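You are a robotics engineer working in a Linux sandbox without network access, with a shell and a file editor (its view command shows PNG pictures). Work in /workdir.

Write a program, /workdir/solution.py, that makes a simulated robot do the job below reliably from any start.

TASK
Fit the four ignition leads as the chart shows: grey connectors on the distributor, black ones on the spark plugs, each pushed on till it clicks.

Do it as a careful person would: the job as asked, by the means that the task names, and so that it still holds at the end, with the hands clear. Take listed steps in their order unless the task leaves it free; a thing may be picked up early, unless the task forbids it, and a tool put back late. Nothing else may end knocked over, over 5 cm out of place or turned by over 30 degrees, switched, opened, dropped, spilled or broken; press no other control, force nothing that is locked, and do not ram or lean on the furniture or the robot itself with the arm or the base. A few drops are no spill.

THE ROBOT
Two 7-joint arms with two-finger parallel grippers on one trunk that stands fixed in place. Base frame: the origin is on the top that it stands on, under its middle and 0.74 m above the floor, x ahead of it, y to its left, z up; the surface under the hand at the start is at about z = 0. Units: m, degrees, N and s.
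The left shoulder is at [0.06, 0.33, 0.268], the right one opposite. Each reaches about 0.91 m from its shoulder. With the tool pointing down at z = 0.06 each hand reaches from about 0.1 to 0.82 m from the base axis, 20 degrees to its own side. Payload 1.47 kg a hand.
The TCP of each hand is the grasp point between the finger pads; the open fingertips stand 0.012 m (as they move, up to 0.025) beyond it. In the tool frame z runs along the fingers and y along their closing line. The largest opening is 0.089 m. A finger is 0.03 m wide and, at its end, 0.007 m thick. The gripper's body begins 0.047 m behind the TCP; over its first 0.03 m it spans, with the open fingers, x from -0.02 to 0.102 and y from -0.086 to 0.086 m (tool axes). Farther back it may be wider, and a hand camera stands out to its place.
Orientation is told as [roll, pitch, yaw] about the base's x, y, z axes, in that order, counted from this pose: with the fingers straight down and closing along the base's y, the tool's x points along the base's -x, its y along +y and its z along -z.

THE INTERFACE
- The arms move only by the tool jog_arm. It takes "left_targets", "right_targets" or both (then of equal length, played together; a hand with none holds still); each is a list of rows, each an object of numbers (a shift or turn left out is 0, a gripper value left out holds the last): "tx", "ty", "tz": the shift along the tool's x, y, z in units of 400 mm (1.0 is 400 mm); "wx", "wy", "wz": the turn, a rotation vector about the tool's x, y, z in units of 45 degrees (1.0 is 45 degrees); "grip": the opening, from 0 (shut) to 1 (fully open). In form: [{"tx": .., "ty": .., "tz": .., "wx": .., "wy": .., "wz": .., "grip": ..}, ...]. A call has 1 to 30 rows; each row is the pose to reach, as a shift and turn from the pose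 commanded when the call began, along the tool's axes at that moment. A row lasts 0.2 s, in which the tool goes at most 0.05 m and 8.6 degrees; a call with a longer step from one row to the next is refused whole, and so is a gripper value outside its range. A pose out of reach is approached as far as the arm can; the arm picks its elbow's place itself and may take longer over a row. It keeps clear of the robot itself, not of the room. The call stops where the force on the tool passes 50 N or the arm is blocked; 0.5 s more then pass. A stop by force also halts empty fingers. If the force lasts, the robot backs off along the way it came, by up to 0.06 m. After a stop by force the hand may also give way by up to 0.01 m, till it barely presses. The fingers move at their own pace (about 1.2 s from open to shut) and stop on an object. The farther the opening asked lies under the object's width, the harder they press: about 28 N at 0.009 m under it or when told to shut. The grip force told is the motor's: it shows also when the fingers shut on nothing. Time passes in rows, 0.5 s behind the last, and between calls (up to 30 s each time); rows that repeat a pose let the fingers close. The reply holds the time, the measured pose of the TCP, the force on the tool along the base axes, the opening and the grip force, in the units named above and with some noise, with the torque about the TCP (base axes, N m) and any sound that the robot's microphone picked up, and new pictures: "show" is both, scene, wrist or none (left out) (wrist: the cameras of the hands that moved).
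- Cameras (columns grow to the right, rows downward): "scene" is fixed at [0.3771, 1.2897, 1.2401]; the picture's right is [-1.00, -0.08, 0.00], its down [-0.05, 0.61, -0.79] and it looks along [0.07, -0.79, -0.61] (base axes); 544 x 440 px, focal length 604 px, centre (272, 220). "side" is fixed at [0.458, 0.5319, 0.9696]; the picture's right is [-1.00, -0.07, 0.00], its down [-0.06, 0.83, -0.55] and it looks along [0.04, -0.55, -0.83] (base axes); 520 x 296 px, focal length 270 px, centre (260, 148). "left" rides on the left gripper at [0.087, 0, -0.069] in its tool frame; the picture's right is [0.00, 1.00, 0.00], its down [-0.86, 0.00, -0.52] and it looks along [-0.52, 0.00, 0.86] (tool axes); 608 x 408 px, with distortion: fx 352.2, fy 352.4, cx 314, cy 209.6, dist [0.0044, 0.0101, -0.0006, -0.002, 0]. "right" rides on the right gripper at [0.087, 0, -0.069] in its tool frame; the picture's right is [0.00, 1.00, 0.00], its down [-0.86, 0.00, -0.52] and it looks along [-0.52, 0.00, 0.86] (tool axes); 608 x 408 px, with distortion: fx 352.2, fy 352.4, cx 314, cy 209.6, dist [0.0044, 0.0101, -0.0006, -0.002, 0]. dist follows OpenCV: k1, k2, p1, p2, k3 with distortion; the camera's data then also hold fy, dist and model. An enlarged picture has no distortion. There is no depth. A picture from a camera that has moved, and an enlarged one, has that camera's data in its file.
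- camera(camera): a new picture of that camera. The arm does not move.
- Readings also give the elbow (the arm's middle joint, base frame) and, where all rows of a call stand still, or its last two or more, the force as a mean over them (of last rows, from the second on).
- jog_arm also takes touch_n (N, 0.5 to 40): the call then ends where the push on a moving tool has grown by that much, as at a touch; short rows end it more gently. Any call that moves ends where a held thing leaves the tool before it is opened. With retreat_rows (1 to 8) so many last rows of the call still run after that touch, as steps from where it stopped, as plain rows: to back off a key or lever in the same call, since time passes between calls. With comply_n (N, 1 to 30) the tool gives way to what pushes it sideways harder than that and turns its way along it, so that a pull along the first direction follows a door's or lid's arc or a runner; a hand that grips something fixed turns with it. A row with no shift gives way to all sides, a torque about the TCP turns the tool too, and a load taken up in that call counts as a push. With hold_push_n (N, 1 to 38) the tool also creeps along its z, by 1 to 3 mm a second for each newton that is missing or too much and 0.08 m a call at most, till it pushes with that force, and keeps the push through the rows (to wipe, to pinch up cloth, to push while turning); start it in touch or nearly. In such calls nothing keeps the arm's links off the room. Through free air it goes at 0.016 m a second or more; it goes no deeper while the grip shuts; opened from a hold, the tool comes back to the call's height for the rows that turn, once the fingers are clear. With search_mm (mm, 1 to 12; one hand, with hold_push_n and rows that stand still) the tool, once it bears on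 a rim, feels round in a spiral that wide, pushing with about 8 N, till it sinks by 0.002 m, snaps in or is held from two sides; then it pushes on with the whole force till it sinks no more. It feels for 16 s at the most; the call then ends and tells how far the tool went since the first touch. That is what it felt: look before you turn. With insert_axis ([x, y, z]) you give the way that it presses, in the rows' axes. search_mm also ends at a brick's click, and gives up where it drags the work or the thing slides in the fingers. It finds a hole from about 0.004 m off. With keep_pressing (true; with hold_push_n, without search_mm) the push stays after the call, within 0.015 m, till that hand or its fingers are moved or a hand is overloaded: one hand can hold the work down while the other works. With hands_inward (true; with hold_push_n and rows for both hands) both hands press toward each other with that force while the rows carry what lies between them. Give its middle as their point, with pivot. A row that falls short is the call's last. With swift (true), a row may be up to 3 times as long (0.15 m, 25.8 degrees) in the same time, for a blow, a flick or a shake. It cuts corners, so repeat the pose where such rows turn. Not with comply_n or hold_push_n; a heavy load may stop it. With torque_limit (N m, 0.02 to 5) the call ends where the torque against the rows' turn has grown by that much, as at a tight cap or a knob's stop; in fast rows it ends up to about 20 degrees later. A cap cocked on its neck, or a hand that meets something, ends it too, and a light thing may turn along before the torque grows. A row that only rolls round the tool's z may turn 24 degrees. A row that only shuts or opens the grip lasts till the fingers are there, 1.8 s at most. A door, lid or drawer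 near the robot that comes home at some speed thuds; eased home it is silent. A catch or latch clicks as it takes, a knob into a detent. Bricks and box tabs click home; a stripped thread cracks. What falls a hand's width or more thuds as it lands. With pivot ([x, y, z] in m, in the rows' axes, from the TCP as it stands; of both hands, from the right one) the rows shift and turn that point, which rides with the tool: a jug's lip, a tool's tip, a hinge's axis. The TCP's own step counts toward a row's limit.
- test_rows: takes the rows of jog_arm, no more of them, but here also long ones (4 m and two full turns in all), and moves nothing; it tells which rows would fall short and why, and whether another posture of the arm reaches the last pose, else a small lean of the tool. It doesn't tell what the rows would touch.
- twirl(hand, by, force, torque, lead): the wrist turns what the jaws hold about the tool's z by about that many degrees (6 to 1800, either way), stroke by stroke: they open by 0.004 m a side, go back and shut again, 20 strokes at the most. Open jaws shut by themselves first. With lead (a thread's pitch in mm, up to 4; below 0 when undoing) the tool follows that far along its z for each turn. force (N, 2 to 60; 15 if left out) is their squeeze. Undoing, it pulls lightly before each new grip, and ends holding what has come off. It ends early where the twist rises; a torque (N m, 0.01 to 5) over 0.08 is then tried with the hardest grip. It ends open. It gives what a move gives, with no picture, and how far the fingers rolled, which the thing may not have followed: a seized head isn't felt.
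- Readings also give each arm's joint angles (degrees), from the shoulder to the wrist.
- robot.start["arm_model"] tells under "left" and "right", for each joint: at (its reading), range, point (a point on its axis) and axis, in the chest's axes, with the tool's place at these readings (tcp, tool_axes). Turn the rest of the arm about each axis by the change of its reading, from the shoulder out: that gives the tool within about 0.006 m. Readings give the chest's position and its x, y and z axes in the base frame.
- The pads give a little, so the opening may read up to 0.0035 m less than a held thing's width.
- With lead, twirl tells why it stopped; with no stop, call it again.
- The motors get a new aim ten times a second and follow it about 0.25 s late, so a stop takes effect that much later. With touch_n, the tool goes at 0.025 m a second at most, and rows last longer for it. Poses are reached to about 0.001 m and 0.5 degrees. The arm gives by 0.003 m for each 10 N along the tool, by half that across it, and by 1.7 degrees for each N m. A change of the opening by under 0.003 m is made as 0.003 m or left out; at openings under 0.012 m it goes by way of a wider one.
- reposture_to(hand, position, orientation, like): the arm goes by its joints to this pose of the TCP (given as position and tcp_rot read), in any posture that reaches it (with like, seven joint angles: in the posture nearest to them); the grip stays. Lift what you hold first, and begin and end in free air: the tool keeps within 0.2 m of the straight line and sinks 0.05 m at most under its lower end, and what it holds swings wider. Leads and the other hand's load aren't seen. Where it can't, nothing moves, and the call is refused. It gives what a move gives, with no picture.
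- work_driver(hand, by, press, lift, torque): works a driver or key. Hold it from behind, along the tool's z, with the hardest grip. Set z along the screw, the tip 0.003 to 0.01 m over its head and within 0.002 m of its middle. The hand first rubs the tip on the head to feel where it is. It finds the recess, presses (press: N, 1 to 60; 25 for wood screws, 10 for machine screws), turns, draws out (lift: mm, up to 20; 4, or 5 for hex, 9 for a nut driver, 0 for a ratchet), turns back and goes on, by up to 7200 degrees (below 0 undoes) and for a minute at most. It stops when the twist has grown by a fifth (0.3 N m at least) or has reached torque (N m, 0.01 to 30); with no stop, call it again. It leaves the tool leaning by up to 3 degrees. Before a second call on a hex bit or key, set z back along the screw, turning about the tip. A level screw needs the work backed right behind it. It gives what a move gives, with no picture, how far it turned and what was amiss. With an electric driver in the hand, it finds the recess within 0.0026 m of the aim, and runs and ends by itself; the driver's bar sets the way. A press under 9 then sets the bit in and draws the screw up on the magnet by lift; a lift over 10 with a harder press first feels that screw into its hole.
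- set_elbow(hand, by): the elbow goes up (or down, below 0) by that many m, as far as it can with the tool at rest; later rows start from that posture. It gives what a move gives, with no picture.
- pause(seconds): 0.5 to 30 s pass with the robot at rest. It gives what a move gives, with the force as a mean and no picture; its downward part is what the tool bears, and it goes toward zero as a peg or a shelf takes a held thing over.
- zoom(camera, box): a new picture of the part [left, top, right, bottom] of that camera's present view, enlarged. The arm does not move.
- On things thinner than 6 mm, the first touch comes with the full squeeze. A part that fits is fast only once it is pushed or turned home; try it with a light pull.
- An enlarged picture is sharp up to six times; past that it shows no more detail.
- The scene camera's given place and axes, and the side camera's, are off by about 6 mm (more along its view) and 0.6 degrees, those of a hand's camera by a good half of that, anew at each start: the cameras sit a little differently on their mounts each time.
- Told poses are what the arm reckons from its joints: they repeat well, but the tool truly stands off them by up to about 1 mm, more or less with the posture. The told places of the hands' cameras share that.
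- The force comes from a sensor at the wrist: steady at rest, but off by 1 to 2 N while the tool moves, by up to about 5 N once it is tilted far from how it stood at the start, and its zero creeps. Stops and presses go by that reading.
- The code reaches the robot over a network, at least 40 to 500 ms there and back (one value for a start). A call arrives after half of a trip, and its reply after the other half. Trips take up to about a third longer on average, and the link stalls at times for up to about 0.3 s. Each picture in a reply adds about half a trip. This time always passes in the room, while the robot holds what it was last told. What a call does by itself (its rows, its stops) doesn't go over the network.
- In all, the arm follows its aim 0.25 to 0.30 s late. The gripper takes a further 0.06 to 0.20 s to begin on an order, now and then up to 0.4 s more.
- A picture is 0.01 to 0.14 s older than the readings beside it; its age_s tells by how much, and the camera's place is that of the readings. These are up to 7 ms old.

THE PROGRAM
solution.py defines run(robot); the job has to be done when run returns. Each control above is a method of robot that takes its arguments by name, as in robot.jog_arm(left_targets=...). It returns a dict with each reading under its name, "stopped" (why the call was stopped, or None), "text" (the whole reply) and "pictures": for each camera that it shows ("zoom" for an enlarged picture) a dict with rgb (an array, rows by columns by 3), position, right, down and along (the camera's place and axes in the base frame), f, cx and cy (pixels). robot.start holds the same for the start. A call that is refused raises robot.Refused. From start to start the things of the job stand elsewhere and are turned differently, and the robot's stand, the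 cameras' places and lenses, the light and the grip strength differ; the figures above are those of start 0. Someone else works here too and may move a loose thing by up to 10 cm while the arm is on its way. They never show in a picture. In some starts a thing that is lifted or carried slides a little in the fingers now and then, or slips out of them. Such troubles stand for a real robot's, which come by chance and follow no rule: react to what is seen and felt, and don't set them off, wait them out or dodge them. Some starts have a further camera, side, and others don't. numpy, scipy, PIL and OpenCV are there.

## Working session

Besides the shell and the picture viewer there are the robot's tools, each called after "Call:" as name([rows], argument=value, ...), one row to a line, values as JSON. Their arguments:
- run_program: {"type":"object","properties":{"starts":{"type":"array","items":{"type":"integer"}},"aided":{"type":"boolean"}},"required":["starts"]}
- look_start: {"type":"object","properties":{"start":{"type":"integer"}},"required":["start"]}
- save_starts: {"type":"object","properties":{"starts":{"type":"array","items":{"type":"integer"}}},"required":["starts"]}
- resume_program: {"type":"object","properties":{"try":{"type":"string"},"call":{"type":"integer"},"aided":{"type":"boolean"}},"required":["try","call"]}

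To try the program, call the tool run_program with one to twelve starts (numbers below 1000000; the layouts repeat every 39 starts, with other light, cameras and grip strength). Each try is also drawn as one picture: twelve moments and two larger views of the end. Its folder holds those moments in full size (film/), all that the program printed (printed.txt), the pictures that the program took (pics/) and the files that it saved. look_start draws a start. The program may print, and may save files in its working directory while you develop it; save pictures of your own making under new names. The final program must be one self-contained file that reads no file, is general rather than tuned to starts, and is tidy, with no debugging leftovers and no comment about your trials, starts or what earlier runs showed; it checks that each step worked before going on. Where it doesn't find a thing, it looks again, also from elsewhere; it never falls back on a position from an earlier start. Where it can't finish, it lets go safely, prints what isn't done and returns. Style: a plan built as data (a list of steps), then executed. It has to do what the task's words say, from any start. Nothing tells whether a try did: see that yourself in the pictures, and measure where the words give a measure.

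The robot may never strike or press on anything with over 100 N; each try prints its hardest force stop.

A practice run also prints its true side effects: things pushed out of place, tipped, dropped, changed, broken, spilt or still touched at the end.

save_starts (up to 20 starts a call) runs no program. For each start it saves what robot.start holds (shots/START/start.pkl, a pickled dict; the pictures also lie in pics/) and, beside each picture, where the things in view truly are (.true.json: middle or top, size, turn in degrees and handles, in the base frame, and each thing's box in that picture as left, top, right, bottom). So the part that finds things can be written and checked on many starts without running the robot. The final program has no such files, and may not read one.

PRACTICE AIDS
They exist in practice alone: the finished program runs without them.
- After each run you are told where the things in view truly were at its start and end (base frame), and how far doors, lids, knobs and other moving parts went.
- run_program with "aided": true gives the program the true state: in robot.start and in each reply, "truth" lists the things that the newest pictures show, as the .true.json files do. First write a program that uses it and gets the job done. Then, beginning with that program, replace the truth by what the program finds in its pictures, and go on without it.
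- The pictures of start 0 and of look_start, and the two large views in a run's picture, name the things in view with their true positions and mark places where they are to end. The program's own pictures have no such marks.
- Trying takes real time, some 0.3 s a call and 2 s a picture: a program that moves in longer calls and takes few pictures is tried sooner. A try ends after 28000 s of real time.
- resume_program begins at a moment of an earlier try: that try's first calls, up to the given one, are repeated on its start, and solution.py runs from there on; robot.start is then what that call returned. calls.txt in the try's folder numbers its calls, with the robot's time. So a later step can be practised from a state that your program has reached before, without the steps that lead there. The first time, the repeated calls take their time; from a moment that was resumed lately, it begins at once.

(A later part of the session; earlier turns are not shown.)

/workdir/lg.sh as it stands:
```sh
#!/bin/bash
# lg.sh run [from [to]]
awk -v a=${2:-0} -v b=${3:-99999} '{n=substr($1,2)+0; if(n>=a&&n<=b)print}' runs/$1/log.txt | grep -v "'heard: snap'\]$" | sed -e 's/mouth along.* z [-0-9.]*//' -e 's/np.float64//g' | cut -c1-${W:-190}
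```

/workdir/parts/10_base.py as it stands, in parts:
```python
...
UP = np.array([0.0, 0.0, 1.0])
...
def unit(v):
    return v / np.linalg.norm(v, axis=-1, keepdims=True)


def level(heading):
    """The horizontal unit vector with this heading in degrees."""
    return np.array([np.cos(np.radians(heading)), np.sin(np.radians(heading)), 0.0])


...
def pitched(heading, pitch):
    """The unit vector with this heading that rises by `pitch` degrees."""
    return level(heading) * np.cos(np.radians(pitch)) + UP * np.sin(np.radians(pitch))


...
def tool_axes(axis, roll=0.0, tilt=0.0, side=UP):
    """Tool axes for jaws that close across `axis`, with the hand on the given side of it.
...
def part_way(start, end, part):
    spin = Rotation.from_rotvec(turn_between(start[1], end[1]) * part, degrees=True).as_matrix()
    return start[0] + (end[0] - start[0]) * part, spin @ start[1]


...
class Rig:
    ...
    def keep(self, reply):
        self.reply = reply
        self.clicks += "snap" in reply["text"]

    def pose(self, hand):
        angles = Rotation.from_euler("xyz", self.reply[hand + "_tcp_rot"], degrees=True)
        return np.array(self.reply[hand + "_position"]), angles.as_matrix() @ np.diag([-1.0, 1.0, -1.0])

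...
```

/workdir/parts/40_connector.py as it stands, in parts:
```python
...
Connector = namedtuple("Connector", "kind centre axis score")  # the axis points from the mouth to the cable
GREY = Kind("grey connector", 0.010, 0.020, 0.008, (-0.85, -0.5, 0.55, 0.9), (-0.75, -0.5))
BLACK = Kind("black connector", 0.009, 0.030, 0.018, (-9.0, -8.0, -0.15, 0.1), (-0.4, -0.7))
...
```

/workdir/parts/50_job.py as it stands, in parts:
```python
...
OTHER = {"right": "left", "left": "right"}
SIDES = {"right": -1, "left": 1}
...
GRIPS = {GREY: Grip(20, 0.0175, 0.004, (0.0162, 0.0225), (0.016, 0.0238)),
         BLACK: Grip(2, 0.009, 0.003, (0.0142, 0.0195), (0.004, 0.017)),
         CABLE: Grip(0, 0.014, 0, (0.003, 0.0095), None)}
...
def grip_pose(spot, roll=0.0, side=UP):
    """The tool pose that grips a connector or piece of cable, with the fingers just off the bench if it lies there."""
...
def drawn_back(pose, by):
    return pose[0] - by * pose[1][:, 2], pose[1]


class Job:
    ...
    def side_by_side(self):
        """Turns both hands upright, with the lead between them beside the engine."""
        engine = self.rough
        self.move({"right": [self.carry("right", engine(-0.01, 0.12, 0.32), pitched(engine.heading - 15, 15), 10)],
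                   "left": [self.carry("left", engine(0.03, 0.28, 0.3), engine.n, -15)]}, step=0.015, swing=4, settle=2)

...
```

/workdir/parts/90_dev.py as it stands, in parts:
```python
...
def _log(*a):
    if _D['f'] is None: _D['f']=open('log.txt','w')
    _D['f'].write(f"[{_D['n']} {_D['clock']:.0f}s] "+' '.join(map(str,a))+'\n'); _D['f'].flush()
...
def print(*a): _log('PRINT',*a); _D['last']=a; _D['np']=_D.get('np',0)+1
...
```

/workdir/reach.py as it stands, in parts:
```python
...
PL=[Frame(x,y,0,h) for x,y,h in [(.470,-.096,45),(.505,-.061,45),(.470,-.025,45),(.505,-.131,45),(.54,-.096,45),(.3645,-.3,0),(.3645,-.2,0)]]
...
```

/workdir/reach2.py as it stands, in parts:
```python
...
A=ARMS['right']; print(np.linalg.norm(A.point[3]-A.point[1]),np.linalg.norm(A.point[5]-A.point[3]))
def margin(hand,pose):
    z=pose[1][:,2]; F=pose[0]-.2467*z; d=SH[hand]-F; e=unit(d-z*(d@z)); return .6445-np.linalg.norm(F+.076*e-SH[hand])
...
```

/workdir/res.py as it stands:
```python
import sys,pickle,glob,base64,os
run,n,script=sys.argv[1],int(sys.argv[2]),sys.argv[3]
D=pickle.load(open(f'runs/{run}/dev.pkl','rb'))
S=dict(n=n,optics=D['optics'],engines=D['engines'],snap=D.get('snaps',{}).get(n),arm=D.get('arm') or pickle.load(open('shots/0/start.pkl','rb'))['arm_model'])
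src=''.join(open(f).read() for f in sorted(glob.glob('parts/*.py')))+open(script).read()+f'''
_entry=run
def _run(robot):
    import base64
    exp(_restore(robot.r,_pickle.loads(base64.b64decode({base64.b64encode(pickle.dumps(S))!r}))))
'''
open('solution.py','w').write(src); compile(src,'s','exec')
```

```bash
cd /workdir; W=260 ./lg.sh 029_start114 48 77; W=260 ./lg.sh 029_start127 165 187; W=260 ./lg.sh 029_start116 158 180; W=200 ./lg.sh 029_start111 45 106 | grep -v "scan\|grasp"
```

```text
[48 85s] grasp 3 81 (0.49, 'right', 0, 0.026, True, 'grey connector 0.93 at [-0.158  0.281  0.01 ] err 0.9mm 1.5deg ')
[54 104s] confirm grey connector 0.73 at [-0.159  0.281  0.01 ] err 1.6mm 1.4deg 
[56 110s] closed right hold [-2.548 -0.    21.803] pitch 20.1 w 0.0177
[60 127s] presented right [69.4, -5.5, 3.7, 90.5, 0.3, 95.0, 83.0]
[69 142s] hanging black connector 1.05 at [0.005 0.298 0.225] err 2.0mm 18.5deg  off [-1.925 -5.317  4.626] axis [ 0.42  -0.07   0.905]
[72 150s] confirm black connector 1.05 at [0.005 0.298 0.225] err 2.0mm 18.6deg 
[74 154s] closed left hold [-2.929 -0.     8.99 ] pitch 2.0 w 0.016
[75 157s]     jog_arm None ["left hand out of reach, approached as far as the arm can: row 5 (row 5: the arm would meet the robot's body; short by 0.002 m and 3.0 degrees)"]
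[75 157s] PRINT grey connector on tower 4: the right and left hand did not get there: out of reach
[76 158s]     jog_arm None ["left hand out of reach, approached as far as the arm can: row 1 (row 1: the arm would meet the robot's body; short by 0.003 m and 4.0 degrees)"]
[76 158s] PRINT grey connector on tower 4: the right and left hand did not get there: out of reach
[77 159s]     jog_arm None ["left hand out of reach, approached as far as the arm can: row 1 (row 1: the arm would meet the robot's body; short by 0.003 m and 4.0 degrees)"]
[77 159s] PRINT grey connector on tower 4: the right and left hand did not get there: out of reach
[173 311s] hanging black connector 1.06 at [-0.051  0.298  0.224] err 3.5mm 35.0deg  off [-41.762 -44.375   4.055] axis [0.391 0.018 0.92 ]
[180 327s] hanging black connector 1.04 at [0.009 0.299 0.218] err 2.5mm 35.1deg  off [-0.608 -1.361 -2.295] axis [0.391 0.021 0.92 ]
[183 336s] confirm black connector 1.05 at [0.009 0.3   0.217] err 2.3mm 35.3deg 
[185 339s] closed left hold [-3.513 -0.     8.762] pitch 2.2 w 0.0156
[186 342s]     jog_arm None ['left hand out of reach, approached as far as the arm can: row 9 (row 9: joint 2, 4 at its end (1 is at the shoulder); short by 0.003 m and 4.0 degrees']
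[186 342s] PRINT grey connector on tower 3: the right and left hand did not get there: out of reach
[187 343s]     jog_arm None ['left hand out of reach, approached as far as the arm can: row 1 (row 1: joint 2, 4 at its end (1 is at the shoulder); short by 0.003 m and 4.0 degrees']
[187 343s] PRINT grey connector on tower 3: the right and left hand did not get there: out of reach
[166 356s] hanging black connector 1.05 at [-0.049  0.297  0.214] err 2.5mm 35.4deg  off [-39.796 -43.904  -5.999] axis [0.405 0.019 0.914]
[173 377s] hanging black connector 1.05 at [0.009 0.299 0.218] err 2.9mm 34.9deg  off [-0.031 -1.457 -1.755] axis [0.401 0.01  0.916]
[176 388s] confirm black connector 1.03 at [0.009 0.299 0.218] err 2.5mm 35.4deg 
[178 392s] closed left hold [-3.034 -0.     9.139] pitch 1.8 w 0.0152
[179 397s]     jog_arm None ["left hand out of reach, approached as far as the arm can: row 9 (row 9: the arm would meet the robot's body; short by 0.005 m and 6.0 degrees)"]
[179 397s] PRINT grey connector on tower 3: the right and left hand did not get there: out of reach
[180 398s]     jog_arm None ["left hand out of reach, approached as far as the arm can: row 1 (row 1: the arm would meet the robot's body; short by 0.003 m and 4.0 degrees)"]
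[180 398s] PRINT grey connector on tower 3: the right and left hand did not get there: out of reach
[53 101s] confirm grey connector 0.71 at [-0.237  0.359  0.01 ] err 1.1mm 1.8deg 
[55 108s] closed right hold [-2.592 -0.    21.251] pitch 19.9 w 0.0177
[59 125s] presented right [49.2, -17.2, 1.9, 102.0, 0.3, 95.2, 61.1]
[68 142s] hanging black connector 1.05 at [0.01  0.301 0.222] err 1.6mm 19.5deg  off [0.1   0.815 1.535] axis [ 0.404 -0.087  0.91 ]
[71 150s] confirm black connector 0.79 at [0.01  0.301 0.221] err 1.8mm 19.7deg 
[73 153s] closed left hold [-2.784 -0.     8.946] pitch 2.1 w 0.0163
[76 160s] inhand True right hold [-2.65   0.    21.189] pitch 17.6 w 0.0177 grey connector 0.69 at [-0.01  0.12  0.32] err 1.4mm 3.5deg 
[77 160s] inhand True left hold [-1.802  0.    10.032] pitch 2.6 w 0.0163 black connector 0.79 at [0.031 0.28  0.299] err 0.9mm 1.6deg 
[78 164s]     jog_arm stopped in row 14 (right hand): the held thing left the tool; the commanded pose is now the measured one []
[79 166s] PRINT grey connector on tower 4: the grey connector slipped out of the right hand
[89 183s] presented left [55.3, -29.3, 0.1, 113.1, -12.2, 83.9, 45.3]
[96 195s] hanging grey connector 0.80 at [0.027 0.31  0.248] err 1.4mm 25.1deg  off [16.516 10.474 -1.836] axis [0.466 0.006 0.885]
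[99 201s] confirm grey connector 0.79 at [0.027 0.31  0.248] err 1.4mm 24.2deg 
[101 204s] closed right hold [-4.052  0.    18.744] pitch 20.3 w 0.019
[103 210s] inhand True left hold [-2.062 -0.     9.753] pitch 2.4 w 0.0163 black connector 0.82 at [0.03 0.28 0.3 ] err 0.8mm 1.2deg 
[104 210s] inhand True right hold [-3.517 -0.    19.331] pitch 21.6 w 0.0187 grey connector 0.73 at [-0.01   0.12   0.319] err 1.2mm 2.1deg 
[105 215s]     jog_arm stopped in row 19 (right hand): the held thing left the tool; the commanded pose is now the measured one []
[106 217s] PRINT grey connector on tower 4: the grey connector slipped out of the right hand
```

```bash
cd /workdir; grep -n "" runs/029_start114/calls.txt | sed -n '58,78p' | cut -c1-150; cat > x7.py <<'EOF'
def exp(j):
    def st(t): _log(t,j.rig.reply['left_joint angles'],j.rig.reply['left_elbow'],j.rig.pose('left')[0],j.rig.reply['text'].split('\n')[0][:150])
    _log('aim',j.rig.aim['left'][0]-j.rig.pose('left')[0], j.robot.start['arm_model']['left']['range'])
    st('start')
    j.rig.keep(j.robot.set_elbow(hand='left',by=0.3)); st('elbow up'); _log('aim',j.rig.aim['left'][0]-j.rig.pose('left')[0])
    try: j.side_by_side()
    except Trouble as e: _log(e)
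    st('side')
    j.rig.keep(j.robot.set_elbow(hand='left',by=0.3)); st('elbow up')
    try: j.side_by_side()
    except Trouble as e: _log(e)
    st('side')
EOF
python res.py 029_start114 74 x7.py
```

```text
58:58 123.6 s jog_arm
59:59 126.0 s jog_arm
60:60 127.1 s reposture_to
61:61 129.8 s reposture_to
62:62 130.9 s jog_arm
63:63 132.4 s jog_arm
64:64 136.4 s jog_arm
65:65 136.6 s camera
66:66 139.4 s jog_arm
67:67 139.6 s camera
68:68 141.7 s jog_arm
69:69 141.8 s camera
70:70 147.4 s test_rows
71:71 150.3 s jog_arm
72:72 150.5 s camera
73:73 152.4 s jog_arm
74:74 154.1 s jog_arm
75:75 156.9 s jog_arm
76:76 157.8 s jog_arm
77:77 158.9 s jog_arm
78:78 160.8 s jog_arm
```

Call:
resume_program(try="029_start114", call=74, aided=true)

```text
start 114: the program ran to its end; ended at 162 s after 4 calls; force stops 0; side effects: ign lead cap is still touched; ign lead plug is still touched; picture: runs/030_start114/film.png
truly, at the start (base frame, m): red ignition lead middle [0.708, -0.371, 0.006]; short grey connector middle [0.714, -0.477, 0.01], turned 167.0 degrees; long black connector middle [0.642, -0.467, 0.01], turned 160.0 degrees; red ignition lead middle [0.654, -0.436, 0.014]; short grey connector middle [0.571, -0.485, 0.012], turned -46.0 degrees; long black connector middle [0.548, -0.465, 0.011], turned -84.0 degrees; red ignition lead middle [0.219, 0.075, 0.005]; short grey connector middle [0.161, -0.01, 0.01], turned 132.0 degrees; long black connector middle [0.131, 0.008, 0.009], turned 139.0 degrees; red ignition lead middle [0.17, 0.232, 0.005]; short grey connector middle [0.117, 0.144, 0.01], turned 132.0 degrees; long black connector middle [0.074, 0.17, 0.009], turned 136.0 degrees
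truly, at the end (base frame, m): red ignition lead middle [0.708, -0.371, 0.006]; short grey connector middle [0.714, -0.477, 0.01], turned 167.0 degrees; long black connector middle [0.642, -0.467, 0.01], turned 160.0 degrees; red ignition lead middle [0.654, -0.436, 0.014]; short grey connector middle [0.571, -0.485, 0.012], turned -46.0 degrees; long black connector middle [0.548, -0.465, 0.011], turned -84.0 degrees; red ignition lead middle [0.333, 0.086, 0.353]; short grey connector middle [0.222, 0.066, 0.388], turned 88.0 degrees; long black connector middle [0.269, 0.119, 0.237], turned 52.0 degrees; red ignition lead middle [0.17, 0.232, 0.005]; short grey connector middle [0.117, 0.144, 0.01], turned 132.0 degrees; long black connector middle [0.074, 0.17, 0.009], turned 136.0 degrees
None -1
```

```bash
cd /workdir && d=$(ls runs | tail -1); W=330 ./lg.sh $d; ls runs/$d/film | head -20
```

```text
[74 0s] aim [ 0.001  0.    -0.   ] [[-175.0, 175.0], [-116.0, 118.0], [-175.0, 175.0], [-3.0, 181.0], [-175.0, 175.0], [-95.0, 178.0], [-175.0, 175.0]]
[74 0s] start [51.8, -54.9, -68.3, 174.0, 46.3, 53.4, -102.8] [-0.0429, 0.5399, 0.4521] [0.265 0.126 0.229] clock: 154.1
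[75 156s] elbow up [6.3, -23.9, -18.3, 170.1, 71.3, 87.9, -121.4] [-0.011, 0.3541, 0.5559] [0.266 0.126 0.229] clock: 155.9
[75 156s] aim [ 0.  0. -0.]
[76 160s]     jog_arm None ["left hand out of reach, approached as far as the arm can: row 5 (row 5: the arm would meet the robot's body; short by 0.002 m and 3.0 degrees)"]
[76 160s] the right and left hand did not get there: out of reach
[76 160s] side [44.2, -107.5, -110.8, 181.0, -53.7, 48.4, -18.6] [-0.1019, 0.556, 0.162] [0.27  0.126 0.239] clock: 159.6
[77 161s] elbow up [44.2, -107.4, -110.7, 181.0, -53.6, 48.3, -18.7] [-0.1021, 0.5561, 0.1631] [0.27  0.126 0.239] clock: 160.7
[78 162s]     jog_arm None ["left hand out of reach, approached as far as the arm can: row 1 (row 1: the arm would meet the robot's body; short by 0.003 m and 4.0 degrees)"]
[78 162s] the right and left hand did not get there: out of reach
[78 162s] side [44.2, -107.4, -110.7, 181.0, -53.6, 48.3, -18.7] [-0.1021, 0.5561, 0.1631] [0.27  0.126 0.239] clock: 161.6
00_0s.png
01_17s.png
02_29s.png
03_43s.png
04_58s.png
05_78s.png
06_83s.png
07_100s.png
08_116s.png
09_131s.png
10_147s.png
11_162s.png
```

```bash
cd /workdir && cat > t28.py <<'EOF'
from reach2 import *
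def dist(h,pose): return .6445-margin(h,pose)
def hold(k):
    g=GRIPS[k]; A=tool_axes(N,0,g.tilt); return Connector(k,np.array([-g.along,0,g.depth]),A.T@N,1)
def car(k,c,a,roll=0):
    H=hold(k); ax=tool_axes(a,roll)@tool_axes(H.axis,side=-UP).T; return c-ax@H.centre,ax
def opt(name,spotf,e,off=90):
    out={k:[] for k in('look','take','path','holdR','takeR','pathR','holdL')}
    for E in PL:
        for hand,K,HK in(('left',BLACK,GREY),('right',GREY,BLACK)):
            sg=SIDES[hand]; side=e+90*sg; app=e+off*sg; spot=spotf(E)+UP*(.22 if hand=='left' else .25)
            ax=unit(.42*level(e)-.1*level(side)*0+.9*UP) if hand=='left' else unit(.46*level(e)+.88*UP)
            pose=grip_pose(Connector(K,spot,ax,1),0,level(app)+.3*UP)
            fin=car(BLACK,E(.03,.28,.3),E.n,-15) if hand=='left' else car(GREY,E(-.01,.12,.32),pitched(E.heading-15,15),10)
            hp=car(HK,spot-.076*level(e)-.05*level(side)+.183*UP,pitched(e,20))
            looks=[drawn_back((spot+.03*UP,tool_axes(pitched(app+s+180,70),0,10,level(app+s))),.14) for s in(25,0,-25)]
            P=[dist(hand,part_way(pose,fin,t)) for t in np.linspace(0,1,11)]
            if hand=='left': out['look'].append(min(dist(hand,l) for l in looks+[drawn_back(pose,.1)])); out['take'].append(P[0]); out['path'].append(min(P)); out['holdR'].append(dist('right',hp))
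            else: out['takeR'].append(min(dist(hand,l) for l in looks)); out['pathR'].append(max(P)); out['holdL'].append(dist('left',hp))
    print(name); 
    for k,v in out.items(): print(f'   {k:6}',' '.join(f'{x*1000:4.0f}' for x in v))
print([tuple(map(float,E.origin[:2].round(2))) for E in PL])
opt('now',lambda E:E(.01,.3,0),-10)
opt('n.05 u.27',lambda E:E(.05,.27,0),-10)
opt('n.04 u.28 e-20',lambda E:E(.04,.28,0),-20)
opt('n.04 u.28 e-10 app70',lambda E:E(.04,.28,0),-10,70)
opt('n.04 u.28 e-30',lambda E:E(.04,.28,0),-30)
EOF
python t28.py
```

```text
0.2976726725784548 0.35120274771134696
[(0.47, -0.1), (0.5, -0.06), (0.47, -0.02), (0.5, -0.13), (0.54, -0.1), (0.36, -0.3), (0.36, -0.2)]
now
   look    191  226  242  185  220  212  234
   take    159  205  194  186  226  269  261
   path     92  129  119  125  156  253  236
   holdR   537  567  585  523  554  499  553
   takeR   197  227  246  180  211  169  212
   pathR   500  539  537  508  546  398  424
   holdL   398  393  387  409  405  455  419
n.05 u.27
   look    214  252  261  215  254  246  253
   take    208  253  238  236  276  316  300
   path    120  155  140  154  183  291  264
   holdR   553  585  600  541  575  502  551
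   takeR   210  246  264  199  236  187  217
   pathR   500  539  537  508  546  398  424
   holdL   400  399  390  415  414  481  441
n.04 u.28 e-20
   look    250  290  295  254  294  286  301
   take    240  284  268  268  308  346  336
   path    134  170  155  165  196  306  286
   holdR   557  590  606  544  577  506  559
   takeR   207  245  254  206  240  167  216
   pathR   500  539  537  508  546  398  424
   holdL   395  396  388  408  410  467  432
n.04 u.28 e-10 app70
   look    294  336  336  304  345  340  355
   take    275  318  300  303  342  379  370
   path    132  168  154  164  193  312  293
   holdR   549  581  597  537  570  502  552
   takeR   216  255  259  221  259  255  265
   pathR   500  539  537  508  546  398  424
   holdL   398  397  388  412  411  473  434
n.04 u.28 e-30
   look    294  336  336  304  345  340  355
   take    284  327  308  314  353  391  382
   path    153  187  173  183  213  331  311
   holdR   567  599  617  553  586  512  566
   takeR   203  239  255  194  231  171  223
   pathR   500  539  537  508  546  398  424
   holdL   395  399  392  408  413  465  434
```

```bash
cd /workdir && cat > t29.py <<'EOF'
exec(open('t28.py').read().split('def opt')[0])
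def opt(name,n,u,e,off,via):
    out={k:[] for k in('lookL','pathL','holdR','lookR','pathR','maxR','gap')}
    for E in PL:
        gaps=[]
        for hand,K,HK in(('left',BLACK,GREY),('right',GREY,BLACK)):
            sg=SIDES[hand]; side=e+90*sg; app=e+off*sg; spot=E(n,u,.22 if hand=='left' else .25)
            ax=unit(.42*level(e)+.9*UP)
            pose=grip_pose(Connector(K,spot,ax,1),0,level(app)+.3*UP)
            FIN={'left':car(BLACK,E(.03,.28,.3),E.n,-15),'right':car(GREY,E(-.01,.12,.32),pitched(E.heading-15,15),10)}
            hp=car(HK,spot-.076*level(e)-.05*level(side)+.183*UP,pitched(e,20))
            looks=[drawn_back((spot+.03*UP,tool_axes(pitched(app+s+180,70),0,10,level(app+s))),.14) for s in(25,0,-25)]
            V=via(E,hand,K,spot,e,pose,FIN[hand])
            path=[part_way(a,b,t) for a,b in((pose,V),(V,FIN[hand])) for t in np.linspace(0,1,11)]
            P=[dist(hand,p) for p in path]; H='L' if hand=='left' else 'R'
            out['look'+H].append(min(dist(hand,l) for l in looks+[drawn_back(pose,.1),pose])); out['path'+H].append(min(P))
            if hand=='left': out['holdR'].append(dist('right',hp))
            else: out['maxR'].append(max(P))
            gaps+=[np.linalg.norm(p[0]-part_way(hp,FIN[OTHER[hand]],t)[0]) for p,t in zip(path,np.r_[np.linspace(0,.5,11),np.linspace(.5,1,11)])]
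        out['gap'].append(min(gaps))
    print(name); 
    for k,v in out.items(): print(f'   {k:6}',' '.join(f'{x*1000:4.0f}' for x in v))
mid=lambda E,h,K,s,e,a,b:part_way(a,b,.5)
def v1(pitch,roll,dx): return lambda E,h,K,s,e,a,b:car(K,(a[0]+b[0])/2+dx*N,pitched(e,pitch),roll*SIDES[h])
opt('now',.01,.3,-10,90,mid)
opt('via 25 -45',.04,.29,-10,80,v1(25,-45,.0))
opt('via 15 -45 dx',.04,.29,-10,80,v1(15,-45,.03))
opt('via 10 -35 dx',.04,.29,-10,80,v1(10,-35,.03))
EOF
python t29.py
```

```text
0.2976726725784548 0.35120274771134696
now
   lookL   159  205  194  185  220  212  234
   pathL    92  129  119  125  155  253  235
   holdR   537  567  585  523  554  499  553
   lookR   162  209  214  169  211  169  212
   pathR   231  279  293  224  273  230  276
   maxR    500  539  537  508  546  398  424
   gap     144  144  144  144  144  143  143
via 25 -45
   lookL   230  275  261  253  293  286  304
   pathL   167  208  195  195  230  284  264
   holdR   552  584  601  539  572  507  558
   lookR   205  242  254  199  236  213  237
   pathR   263  311  318  264  312  269  301
   maxR    500  539  537  508  546  398  424
   gap     144  144  144  144  144  148  148
via 15 -45 dx
   lookL   230  275  261  253  293  286  304
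   pathL   197  239  225  224  263  310  296
   holdR   552  584  601  539  572  507  558
   lookR   205  242  254  199  236  213  237
   pathR   267  316  323  266  315  283  316
   maxR    500  539  537  508  546  398  424
   gap     141  141  141  141  141  150  150
via 10 -35 dx
   lookL   230  275  261  253  293  286  304
   pathL   195  238  223  222  261  310  295
   holdR   552  584  601  539  572  507  558
   lookR   205  242  254  199  236  213  237
   pathR   267  316  324  266  315  283  318
   maxR    500  539  537  508  546  398  424
   gap     140  140  140  140  140  149  149
```

```bash
cd /workdir && ls && wc -l parts/*.py && cat build.sh && cat parts/10_base.py
```

```text
adj.pkl
br.pkl
build.sh
cal.pkl
coarse.pkl
coarse.py
dev.py
devlib.py
e1.py
e10.py
e2.py
e3.py
e4.py
e5.py
e6.py
e7.py
e8.py
e9.py
e9_full.py
eng_tab.py
engines.json
held.pkl
kin.py
last.sh
lg.sh
mk.sh
montage.py
parts
parts_018
parts_019
parts_023
pics
pr.sh
r1.py
reach.py
reach2.py
res.py
runs
sh.sh
shots
solution.py
start0
sum.sh
t1.py
t10.py
t11.py
t12.py
t13.py
t14.py
t15.py
t16.py
t17.py
t18.py
t19.py
t2.py
t20.py
t21.py
t22.py
t23.py
t24.py
t25.py
t26.py
t27.py
t28.py
t29.py
t3.py
t4.py
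t5.py
t6.py
t6b.py
t7.py
t8.py
t9.py
topview.py
v
x1.py
x2.py
x3.py
x4.py
x5.py
x6.py
x7.py
xlib.py
  150 parts/10_base.py
   65 parts/20_picture.py
  183 parts/30_engine.py
  241 parts/40_connector.py
  613 parts/50_job.py
   93 parts/90_dev.py
 1345 total
#!/bin/bash
# build.sh [final]
if [ "$1" = final ]; then cat parts/[0-8]*.py > solution.py; else cat parts/*.py > solution.py; fi
python -c "import ast;ast.parse(open('solution.py').read())"
import re
from collections import defaultdict, namedtuple
from itertools import combinations

import cv2
import numpy as np
from scipy.optimize import least_squares
from scipy.spatial.transform import Rotation

UP = np.array([0.0, 0.0, 1.0])
FULL_OPENING = 0.089
CAMERA_PLACE, CAMERA_SIGHT = np.array([0.087, 0, -0.069]), np.array([-0.517, 0, 0.856])  # in the tool's axes


class Trouble(Exception):
    """A step did not work; the message says what was seen or felt."""


# ---------------------------------------------------------------- geometry

def unit(v):
    return v / np.linalg.norm(v, axis=-1, keepdims=True)


def level(heading):
    """The horizontal unit vector with this heading in degrees."""
    return np.array([np.cos(np.radians(heading)), np.sin(np.radians(heading)), 0.0])


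def heading_of(v):
    return np.degrees(np.arctan2(v[1], v[0]))


def pitched(heading, pitch):
    """The unit vector with this heading that rises by `pitch` degrees."""
    return level(heading) * np.cos(np.radians(pitch)) + UP * np.sin(np.radians(pitch))


def turn(axis, degrees):
    return Rotation.from_rotvec(unit(np.asarray(axis, float)) * degrees, degrees=True).as_matrix()


def turn_between(a, b):
    """The rotation vector, in degrees, that takes the axes a to the axes b."""
    return Rotation.from_matrix(b @ a.T).as_rotvec(degrees=True)


def tool_axes(axis, roll=0.0, tilt=0.0, side=UP):
    """Tool axes for jaws that close across `axis`, with the hand on the given side of it.

    `roll` swings the hand round the axis and `tilt` leans it towards where the axis points.
    """
    z = -unit(side - axis * (side @ axis))
    return turn(axis, roll) @ np.column_stack([axis, np.cross(z, axis), z]) @ turn([0, 1, 0], -tilt)


def part_way(start, end, part):
    spin = Rotation.from_rotvec(turn_between(start[1], end[1]) * part, degrees=True).as_matrix()
    return start[0] + (end[0] - start[0]) * part, spin @ start[1]


def look_pose(target, distance, heading, elevation, roll=0.0):
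    """The tool pose whose camera looks down at the target from this heading and elevation."""
    axes = tool_axes(level(heading), roll, 59 - elevation)
    return target - axes @ (CAMERA_PLACE + distance * CAMERA_SIGHT), axes


# ---------------------------------------------------------------- the robot

class Rig:
    """Moves the two hands by absolute poses and keeps the newest readings."""

    def __init__(self, robot):
        self.robot = robot
        self.reply, self.clicks = robot.start, 0
        self.aim = {hand: self.pose(hand) for hand in ("left", "right")}

    def keep(self, reply):
        self.reply = reply
        self.clicks += "snap" in reply["text"]

    def pose(self, hand):
        angles = Rotation.from_euler("xyz", self.reply[hand + "_tcp_rot"], degrees=True)
        return np.array(self.reply[hand + "_position"]), angles.as_matrix() @ np.diag([-1.0, 1.0, -1.0])

    def force(self, hand):
        return np.array(self.reply[hand + "_wrist_force"])

    def width(self, hand):
        return self.reply[hand + "_gripper_width"]

    def rows(self, hand, poses):
        origin, axes = self.aim[hand]
        rows = []
        for place, towards in poses:
            values = np.r_[axes.T @ (place - origin) / 0.4, axes.T @ turn_between(axes, towards) / 45]
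            rows.append(dict(zip(("tx", "ty", "tz", "wx", "wy", "wz"), map(float, values))))
        return rows

    def reaches(self, hand, *route, via=()):
        """Whether the hand can reach each pose of the route; it need not quite reach those that it goes by."""
        text = self.robot.test_rows(**{hand + "_targets": self.rows(hand, [*via, *route])})["text"]
        short = re.search(r"fall short: row (?:\d+, )*(\d+)", text)
        return not short or int(short[1]) <= len(via)

    def move(self, routes, step=0.035, swing=7.0, settle=0, **options):
        """Takes each hand along its list of poses, leg by leg together. False if it was stopped or fell short."""
        paths = {hand: [self.aim[hand]] for hand in routes}
        for leg in zip(*routes.values()):
            ways = [(paths[hand][-1], end) for hand, end in zip(routes, leg)]
            count = int(max(max(np.linalg.norm(end[0] - start[0]) / step, np.linalg.norm(turn_between(start[1], end[1])) / swing)
                            for start, end in ways)) + 1
            for hand, way in zip(routes, ways):
                paths[hand] += [part_way(*way, row / count) for row in range(1, count + 1)]
        paths = {hand: path[1:] + path[-1:] * settle for hand, path in paths.items()}
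        for first in range(0, len(next(iter(paths.values()))), 24):
            parts = {hand: path[first:first + 24] for hand, path in paths.items()}
            self.keep(self.robot.jog_arm(**{hand + "_targets": self.rows(hand, part) for hand, part in parts.items()}, **options))
            missed = [hand for hand, part in parts.items() if self.reply["stopped"]
                      or "short by" in self.reply["text"] and not self.is_at(hand, *part[-1])]
            self.aim.update({hand: self.pose(hand) if hand in missed else part[-1] for hand, part in parts.items()})
            if missed:
                return False
        return True

    def is_at(self, hand, place, axes):
        here, towards = self.pose(hand)
        return np.linalg.norm(here - place) < 0.003 and np.linalg.norm(turn_between(towards, axes)) < 1.5

    def unwind(self, hand, place, axes):
        """Goes to a pose in free air by the joints, ending with the elbow up and the wrist mid-range."""
        arm = self.robot.start["arm_model"][hand]
        bearing = heading_of(place - arm["point"][0])
        twist = (heading_of(axes[:, 0]) - bearing + 180) % 360 - 180
        like = [bearing * np.sign(arm["axis"][0][2]), -10, 0, 105, 0, 85, twist * np.sign(arm["axis"][6][2])]
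        angles = Rotation.from_matrix(axes @ np.diag([-1.0, 1.0, -1.0])).as_euler("xyz", degrees=True)
        self.keep(self.robot.reposture_to(hand=hand, position=place.tolist(), orientation=angles.tolist(),
                                          like=[float(angle) for angle in like]))
        self.aim[hand] = (place, axes) if self.is_at(hand, place, axes) else self.pose(hand)

    def go(self, hand, *route, **options):
        return self.move({hand: route}, **options)

    def shift(self, hand, by, **options):
        place, axes = self.aim[hand]
        return self.go(hand, (place + by, axes), **options)

    def grip(self, hand, width):
        self.keep(self.robot.jog_arm(**{hand + "_targets": [{"grip": width / FULL_OPENING}]}))
        return self.width(hand)
```

```bash
cd /workdir && sed -n 1,330p parts/50_job.py
```

```text
# ---------------------------------------------------------------- the job

KINDS = {"right": GREY, "left": BLACK}  # the connector that each hand fits
HANDS = {GREY: "right", BLACK: "left"}
OTHER = {"right": "left", "left": "right"}
SIDES = {"right": -1, "left": 1}
# How the fingers sit on a thing, the openings that then read, and the depths between which it bears a push.
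Grip = namedtuple("Grip", "tilt depth along widths depths")
GRIPS = {GREY: Grip(20, 0.0175, 0.004, (0.0162, 0.0225), (0.016, 0.0238)),
         BLACK: Grip(2, 0.009, 0.003, (0.0142, 0.0195), (0.004, 0.017)),
         CABLE: Grip(0, 0.014, 0, (0.003, 0.0095), None)}
# A way to take a lead up; one that is not `handy` only serves to lay it down in a better place.
Grasp = namedtuple("Grasp", "cost hand spot roll opening handy")
DEEPEST = 0.0235  # a thing must not lie farther out than this along the fingers
TIPS = {GREY: TOWERS, BLACK: PLUGS}
SEATED = {GREY: 0.0135, BLACK: 0.027}  # how far the mouth goes past the tip of its tower or plug
STANDING_OUT = {GREY: 0.003, BLACK: 0.0045}  # one that is seen this far from its seat has not clicked
# How the hand leans round a connector: away from fitted ones, or towards its shoulder for the sake of reach.
ROLLS = {("right", GREY, 2): 12, ("left", BLACK, 1): -25, ("left", BLACK, 2): -22, ("left", BLACK, 3): -15}
ASIDES = 0.001 * np.array([(0, 0), (0, 0), (0, -3), (0, 3), (3, 0), (-3, 0), (0, -6), (0, 6)])  # where pushes are tried
CRUISE = 0.3  # the hands pass over the engine at this height

# Hand poses for the first look round: place, heading, tilt.
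LOOKOUTS = [{"left": ((0.42, 0.2, 0.4), 70, 10), "right": ((0.52, -0.22, 0.41), 15, -5)},
            {"left": ((0.42, 0.4, 0.4), 40, 0), "right": ((0.5, -0.05, 0.42), 40, -10)},
            {"left": ((0.5, 0.15, 0.4), 20, -10), "right": ((0.45, -0.4, 0.42), -20, -10)}]
# Close views of the engine: target (n, u, z), heading from n, elevation, roll.
SURVEYS = {"right": [((-0.06, 0, 0.13), 0, 38, 0), ((-0.06, -0.02, 0.13), -35, 42, 0), ((-0.06, 0.02, 0.13), 35, 42, 0)],
           "left": [((-0.06, 0.03, 0.13), 25, 45, -10), ((-0.06, 0.03, 0.12), 55, 42, 0), ((-0.06, 0.03, 0.13), 0, 48, -35)]}
CHECKS = [((-0.05, 0, 0.13), heading, elevation, roll)
          for heading, elevation, roll in ((0, 45, 0), (-30, 45, 0), (30, 45, 0), (-15, 60, 10), (20, 60, -10), (60, 45, 0))]
# The places (n, u, z) round which leads are looked for, and the elevations and rolls from which each is seen.
STATIONS = [(-0.13, 0.32, 0), (-0.1, -0.35, 0), (0.02, 0, 0), (-0.15, 0, 0.12), (-0.3, 0, 0),
            (-0.06, -0.55, 0), (-0.02, 0.45, 0), (-0.3, 0.22, 0)]
SLANTS = [(60, 0), (82, 14), (82, -14)]


def grip_pose(spot, roll=0.0, side=UP):
    """The tool pose that grips a connector or piece of cable, with the fingers just off the bench if it lies there."""
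    grip = GRIPS[spot.kind]
    axes = tool_axes(spot.axis, roll, grip.tilt, side)
    place = spot.centre - axes[:, 2] * grip.depth + spot.axis * grip.along
    half = spot.kind.radius + 0.012
    lowest = min((place + axes @ (x, y, 0.025))[2] for x in (-0.015, 0.015) for y in (-half, half))
    return place + UP * max(0, 0.0008 - lowest), axes


def raised(pose, by):
    return pose[0] + by * UP, pose[1]


def at_least(pose, height):
    return raised(pose, max(0, height - pose[0][2]))


def drawn_back(pose, by):
    return pose[0] - by * pose[1][:, 2], pose[1]


class Job:
    def __init__(self, robot):
        self.robot, self.rig = robot, Rig(robot)
        self.attempt = 0  # how often the present step has failed
        self.rough, self.first_looks = None, []
        self.engines = {}  # each arm reckons its poses a little differently
        self.optics = {"left": (), "right": ()}  # the true mount and the bench's tones for each hand's camera
        self.holds = {}  # what each hand holds, in the tool's axes
        self.fitted = {}  # by kind and number, for each connector that is on: whether it has clicked
        self.rolls = defaultdict(int, ROLLS)
        self.stations, self.tried = list(STATIONS), []  # where to look for leads, and where they were reached for

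    # ---- moving and looking

    def look(self, camera):
        return Picture(self.robot.camera(camera=camera)["pictures"][camera], *self.optics.get(camera, ()))

    def check_holds(self):
        """Raises Trouble if the fingers' opening shows that what they held is gone."""
        if self.holds and self.rig.reply["stopped"]:
            self.rig.keep(self.robot.pause(seconds=1.0))
        for hand, hold in list(self.holds.items()):
            width = self.rig.width(hand)
            if width < GRIPS[hold.kind].widths[0] * 0.7:
                self.holds[hand] = Connector(CABLE, 0.015 * Z, N, 0)
                if width < 0.002:
                    del self.holds[hand]
                raise Trouble(f"the {hold.kind.name} slipped out of the {hand} hand")

    def move(self, routes, **options):
        arrived = self.rig.move(routes, **options)
        reason = self.rig.reply["stopped"] or "out of reach"
        self.check_holds()
        if not arrived:
            raise Trouble(f"the {' and '.join(routes)} hand did not get there: {reason}")

    def go(self, hand, *route, **options):
        self.move({hand: route}, **options)

    def fly(self, hand, pose):
        """Goes through free air by the joints, or in a straight line where that is refused."""
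        try:
            self.rig.unwind(hand, *pose)
        except self.robot.Refused:
            self.rig.go(hand, pose)

    def travel(self, hand, pose):
        """Takes an empty hand to a pose by way of the free air over the engine."""
        if self.rig.aim[hand][0][2] < CRUISE:
            self.rig.go(hand, at_least(self.rig.aim[hand], CRUISE))
        self.fly(hand, at_least(pose, CRUISE))
        return self.rig.go(hand, pose, settle=1)

    def park(self, hand, wide=False):
        """Takes an empty hand out of the way; swung wide, the left arm leaves room round its own base."""
        if hand == "right":
            home = self.rough(-0.07, -0.23, 0.33), tool_axes(self.rough.n)
        elif wide:
            home = np.array([-0.03, 0.75, 0.35]), tool_axes(level(100))
        else:
            home = np.array([0.42, 0.42, 0.35]), tool_axes(level(0))
        if hand not in self.holds and not self.rig.is_at(hand, *home):
            self.travel(hand, home)

    def carry(self, hand, centre, axis, roll=0.0):
        """The tool pose that puts what the hand holds at this place, with its axis this way."""
        hold = self.holds[hand]
        axes = tool_axes(axis, roll) @ tool_axes(hold.axis, side=-UP).T
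        return centre - axes @ hold.centre, axes

    def note_hold(self, hand, thing):
        place, axes = self.rig.pose(hand)
        self.holds[hand] = thing._replace(centre=axes.T @ (thing.centre - place) * [1, 0, 1],
                                          axis=unit(axes.T @ thing.axis * [1, 0, 1]))

    def held(self, hand):
        (place, axes), hold = self.rig.pose(hand), self.holds[hand]
        return hold._replace(centre=place + axes @ hold.centre, axis=axes @ hold.axis)

    def close_on(self, hand, spot, opening):
        width = self.rig.grip(hand, 0)
        low, high = GRIPS[spot.kind].widths
        if not low < width < high:
            self.let_go(hand, opening)
            raise Trouble(f"the {hand} fingers stopped at {width * 1000:.0f} mm, which is not the {spot.kind.name}'s width")
        self.note_hold(hand, spot)

    def let_go(self, hand, opening):
        """Opens the fingers and draws them away; a loose lead needs a wide opening, or it twists and wedges in them."""
        self.holds.pop(hand, None)
        self.rig.grip(hand, opening)
        self.rig.go(hand, drawn_back(self.rig.aim[hand], 0.045), step=0.01, touch_n=6)

    # ---- finding the engine

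    def find_engine(self):
        self.rig.move({hand: [at_least(pose, 0.41)] for hand, pose in self.rig.aim.items()})
        for hand, (place, heading, tilt) in LOOKOUTS[self.attempt % len(LOOKOUTS)].items():
            self.fly(hand, (np.array(place), tool_axes(level(heading), 0, tilt)))
        looks = {camera: self.look(camera) for camera in self.robot.start["pictures"]}
        self.first_looks += looks.values()
        self.rough, score = sight_engine(self.first_looks)
        if score < 1.0:
            raise Trouble("the engine was not seen")
        self.park("left")
        self.survey("right", looks["right"], self.rough, 0.02)
        self.rough = self.engines["right"]
        self.survey("left", looks["left"], self.rough, 0.001)

    def views(self, hand, engine, stations, distance=0.26):
        """Pictures from these stations, one at a time."""
        for index, (target, heading, elevation, roll) in enumerate(stations):
            pose = look_pose(engine(target), distance, engine.heading + heading, elevation, roll)
            if index:
                self.rig.go(hand, pose, settle=2)
            else:
                self.travel(hand, pose)
            yield self.look(hand)

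    def survey(self, hand, first_look, rough, doubt):
        """Measures the engine's place and the camera's mount from several sides."""
        pictures = list(self.views(hand, rough, SURVEYS[hand]))
        engine, mount, marks = adjust(pictures + [first_look], rough, doubt)
        self.park(hand)
        if marks < 15:
            raise Trouble(f"the {hand} camera found only {marks} of the engine's marks")
        self.engines[hand], self.optics[hand] = engine, (mount, bench_round(engine, pictures))

    # ---- taking a lead from the bench

    def loose(self, pictures, near, reach):
        """The connectors near a place that are neither fitted nor held, grey ones first."""
        known = [self.seat(*end) for end in self.fitted] + [self.held(hand) for hand in self.holds if self.holds[hand].kind.half]
        found = [connector for connector in find_connectors(pictures, near, reach, known)
                 if not in_engine(self.rough, connector.centre, -0.004)]
        return sorted(found, key=lambda connector: -connector.score - 0.3 * (connector.kind is GREY))

    def scan(self, target, reach):
        """Looks down at a place from three sides: the pictures, and the loose connectors near it."""
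        heading = (0, -20, 20)[self.attempt % 3]
        distance = 0.41 - np.clip(target[2], 0, 0.1)
        pictures = list(self.views("right", self.rough, [(target, heading, *slant) for slant in SLANTS], distance))
        return pictures, self.loose(pictures, self.rough(target), reach)

    def grasps(self, pictures, connector):
        """The ways to grip this connector or its cable with room for the fingers."""
        messes, reds = ([(picture, tone(picture)) for picture in pictures] for tone in (clutter, redness))
        cable = trace_cable(pictures, connector, 0.24)
        spots = [(0, connector)] + [(0.005 * index, Connector(CABLE, cable[index], unit(cable[index + 3] - cable[index - 3]), 1))
                                    for index in range(5, len(cable) - 3, 2)]
        for length, spot in spots:
            for roll in (0, 6, -6, 15, -15) + (30, -30, 60, -60, 90, -90) * int(spot.centre[2] > 0.025):
                place, axes = grip_pose(spot, roll)
                if (spot.centre - place) @ axes[:, 2] > DEEPEST:
                    continue
                room, doubt = room_beside(messes, spot, axes), 0
                if room < 0.0105:  # where the bench is not the background, only other cables can be told
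                    room, doubt = min(room_beside(reds, spot, axes), 0.012), 7
                if room < 0.0105:
                    continue
                doubt += 50 * max(0, 0.016 - room) + 50 * max(0, 0.73 - connector.score)
                doubt += 2 * sum(np.linalg.norm(spot.centre - tried) < 0.025 for tried in self.tried)
                cost = doubt + 3 * (spot.kind is CABLE) + 15 * length + abs(roll) / 30 + 4 * (1 + axes[2, 2])
                opening = 2 * (spot.kind.radius + min(room - 0.008, 0.007))
                for hand in ["right", "left"][:1 + (self.rough.local(spot.centre)[1] > 0.17)]:
                    handy = connector.kind is KINDS[hand] and length < 0.12
                    yield Grasp(cost + 7 * (hand == "left") + 8 * (not handy), hand, spot, roll, opening, handy)

    def first_feasible(self, grasps, most):
        """The best of these grasps, up to a cost, that keeps off the engine and is in reach; takes those it tests off the list."""
        grasps.sort(key=lambda grasp: grasp.cost)
        while grasps and grasps[0].cost < most:
            grasp = grasps.pop(0)
            pose = grip_pose(grasp.spot, grasp.roll)
            near = drawn_back(pose, 0.06)
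            way = [raised(near, by) for by in np.arange(0, 0.25, 0.02)] + [drawn_back(pose, by) for by in (0.04, 0.02)]
            if is_clear(self.rough, way + [pose] * int(grasp.spot.centre[2] < 0.17), grasp.opening):
                self.park(OTHER[grasp.hand], wide=True)
                if grasp.hand == "left":
                    self.park("left")
                if self.rig.reaches(grasp.hand, near, pose, via=[at_least(near, 0.22)]):
                    return grasp
        return None

    def choose_grasp(self):
        """Looks over the bench, piece by piece, till it sees a lead that a hand can grip."""
        self.park("left", wide=True)
        self.rig.grip("right", FULL_OPENING)
        grasps, looked_at = [], []
        for station in list(self.stations):
            for connector in self.scan(station, 0.3)[1]:
                if all(np.linalg.norm(connector.centre - place) > 0.07 for place in looked_at):
                    looked_at.append(connector.centre)
                    pictures, connectors = self.scan(self.rough.local(connector.centre), 0.11)
                    grasps += [grasp for connector in connectors for grasp in self.grasps(pictures, connector)]
                    if grasp := self.first_feasible(grasps, 3):
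                        return grasp
            if grasp := self.first_feasible(grasps, 7):
                return grasp
            self.stations.append(self.stations.pop(0))
        if grasp := self.first_feasible(grasps, 30):
            return grasp
        raise Trouble("no lead that a hand can grip was seen on the bench")

    @staticmethod
    def confirm(spot, picture):
        """The thing to grip as a last look from close by shows it."""
        across = np.linalg.svd([UP if spot.centre[2] < 0.03 else spot.centre - picture.place])[2][[1, 2, 0]]
        if spot.kind is CABLE:
            shifts = np.linspace(-0.004, 0.004, 17)[:, None] * picture.axes[:, 0]
            points = spot.centre + shifts[:, None] + np.linspace(-0.012, 0.012, 7)[:, None] * spot.axis
            fits = sample(redness(picture), picture.project(points)).mean(1)
            spot = spot._replace(centre=spot.centre + np.average(shifts, 0, fits ** 4 + 1e-6), score=fits.max() - 0.2)
        else:
            spot = Matcher(spot.kind, [picture]).refine(spot.centre, spot.axis, 0.002 * across[:2], 0.08 * across[2:])
        if spot.score < 0.45:
            raise Trouble("the lead no longer lies where it was seen")
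        return spot

    def pick(self):
        """Lifts a lead off the bench."""
        _, hand, spot, roll, opening, handy = self.choose_grasp()
        self.tried.append(spot.centre)
        self.rig.grip(hand, opening)
        near = drawn_back(grip_pose(spot, roll), 0.06)
        self.travel(hand, raised(near, 0.06))
        self.go(hand, near, step=0.02, settle=1, touch_n=8)
        spot = self.confirm(spot, self.look(hand))
        pose = grip_pose(spot, roll)
        self.rig.go(hand, drawn_back(pose, 0.02), pose, step=0.003, touch_n=5)
        if (spot.centre - self.rig.pose(hand)[0]) @ pose[1][:, 2] > DEEPEST + 0.002:
            self.rig.go(hand, near, step=0.01)
            raise Trouble("the fingers met something on their way down")
        self.close_on(hand, spot, opening)
        self.lift(hand, near, raised(near, 0.06))
        if not handy:
            self.lay_down()

    def lift(self, hand, *route):
        """Draws a lead up with care; one that is caught is put back."""
        start = self.rig.aim[hand]
        self.rig.go(hand, *route, step=0.015, touch_n=15)
        caught = self.rig.reply["stopped"]
        self.check_holds()
        if caught:
            self.rig.go(hand, start, step=0.015, touch_n=15)
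            self.let_go(hand, 0.045)
            raise Trouble("the lead is caught")

    def bring_over(self, hand, place, axis):
        """Takes a hanging lead to a place on the engine's left, high enough to pass over it."""
        engine = self.rough
        n, u, z = engine.local(self.held(hand).centre)
        route = []
        if u < -0.17:
            n, u, route = -0.1, -0.3, [(-0.15, -0.24, 0.43, engine.heading, 40), (-0.17, 0.15, 0.44, 20, 40)]
        elif u < 0.2:
            route = [(min(n, -0.02), u, 0.43, engine.heading, 40), (-0.05, 0.28, 0.43, 10, 30)]
        if z < 0.28:
            self.lift(hand, self.carry(hand, engine(n, u, 0.3), pitched(engine.heading, 30)))
        for centre, towards in [(engine(*stop[:3]), pitched(*stop[3:])) for stop in route] + [(place, axis)]:
            self.check_holds()
            pose = self.carry(hand, centre, towards)
            self.rig.go(hand, pose, step=0.02)
            self.check_holds()
            self.fly(hand, pose)

    def lay_down(self):
        """Puts what the hands hold on the bench beside the engine."""
```

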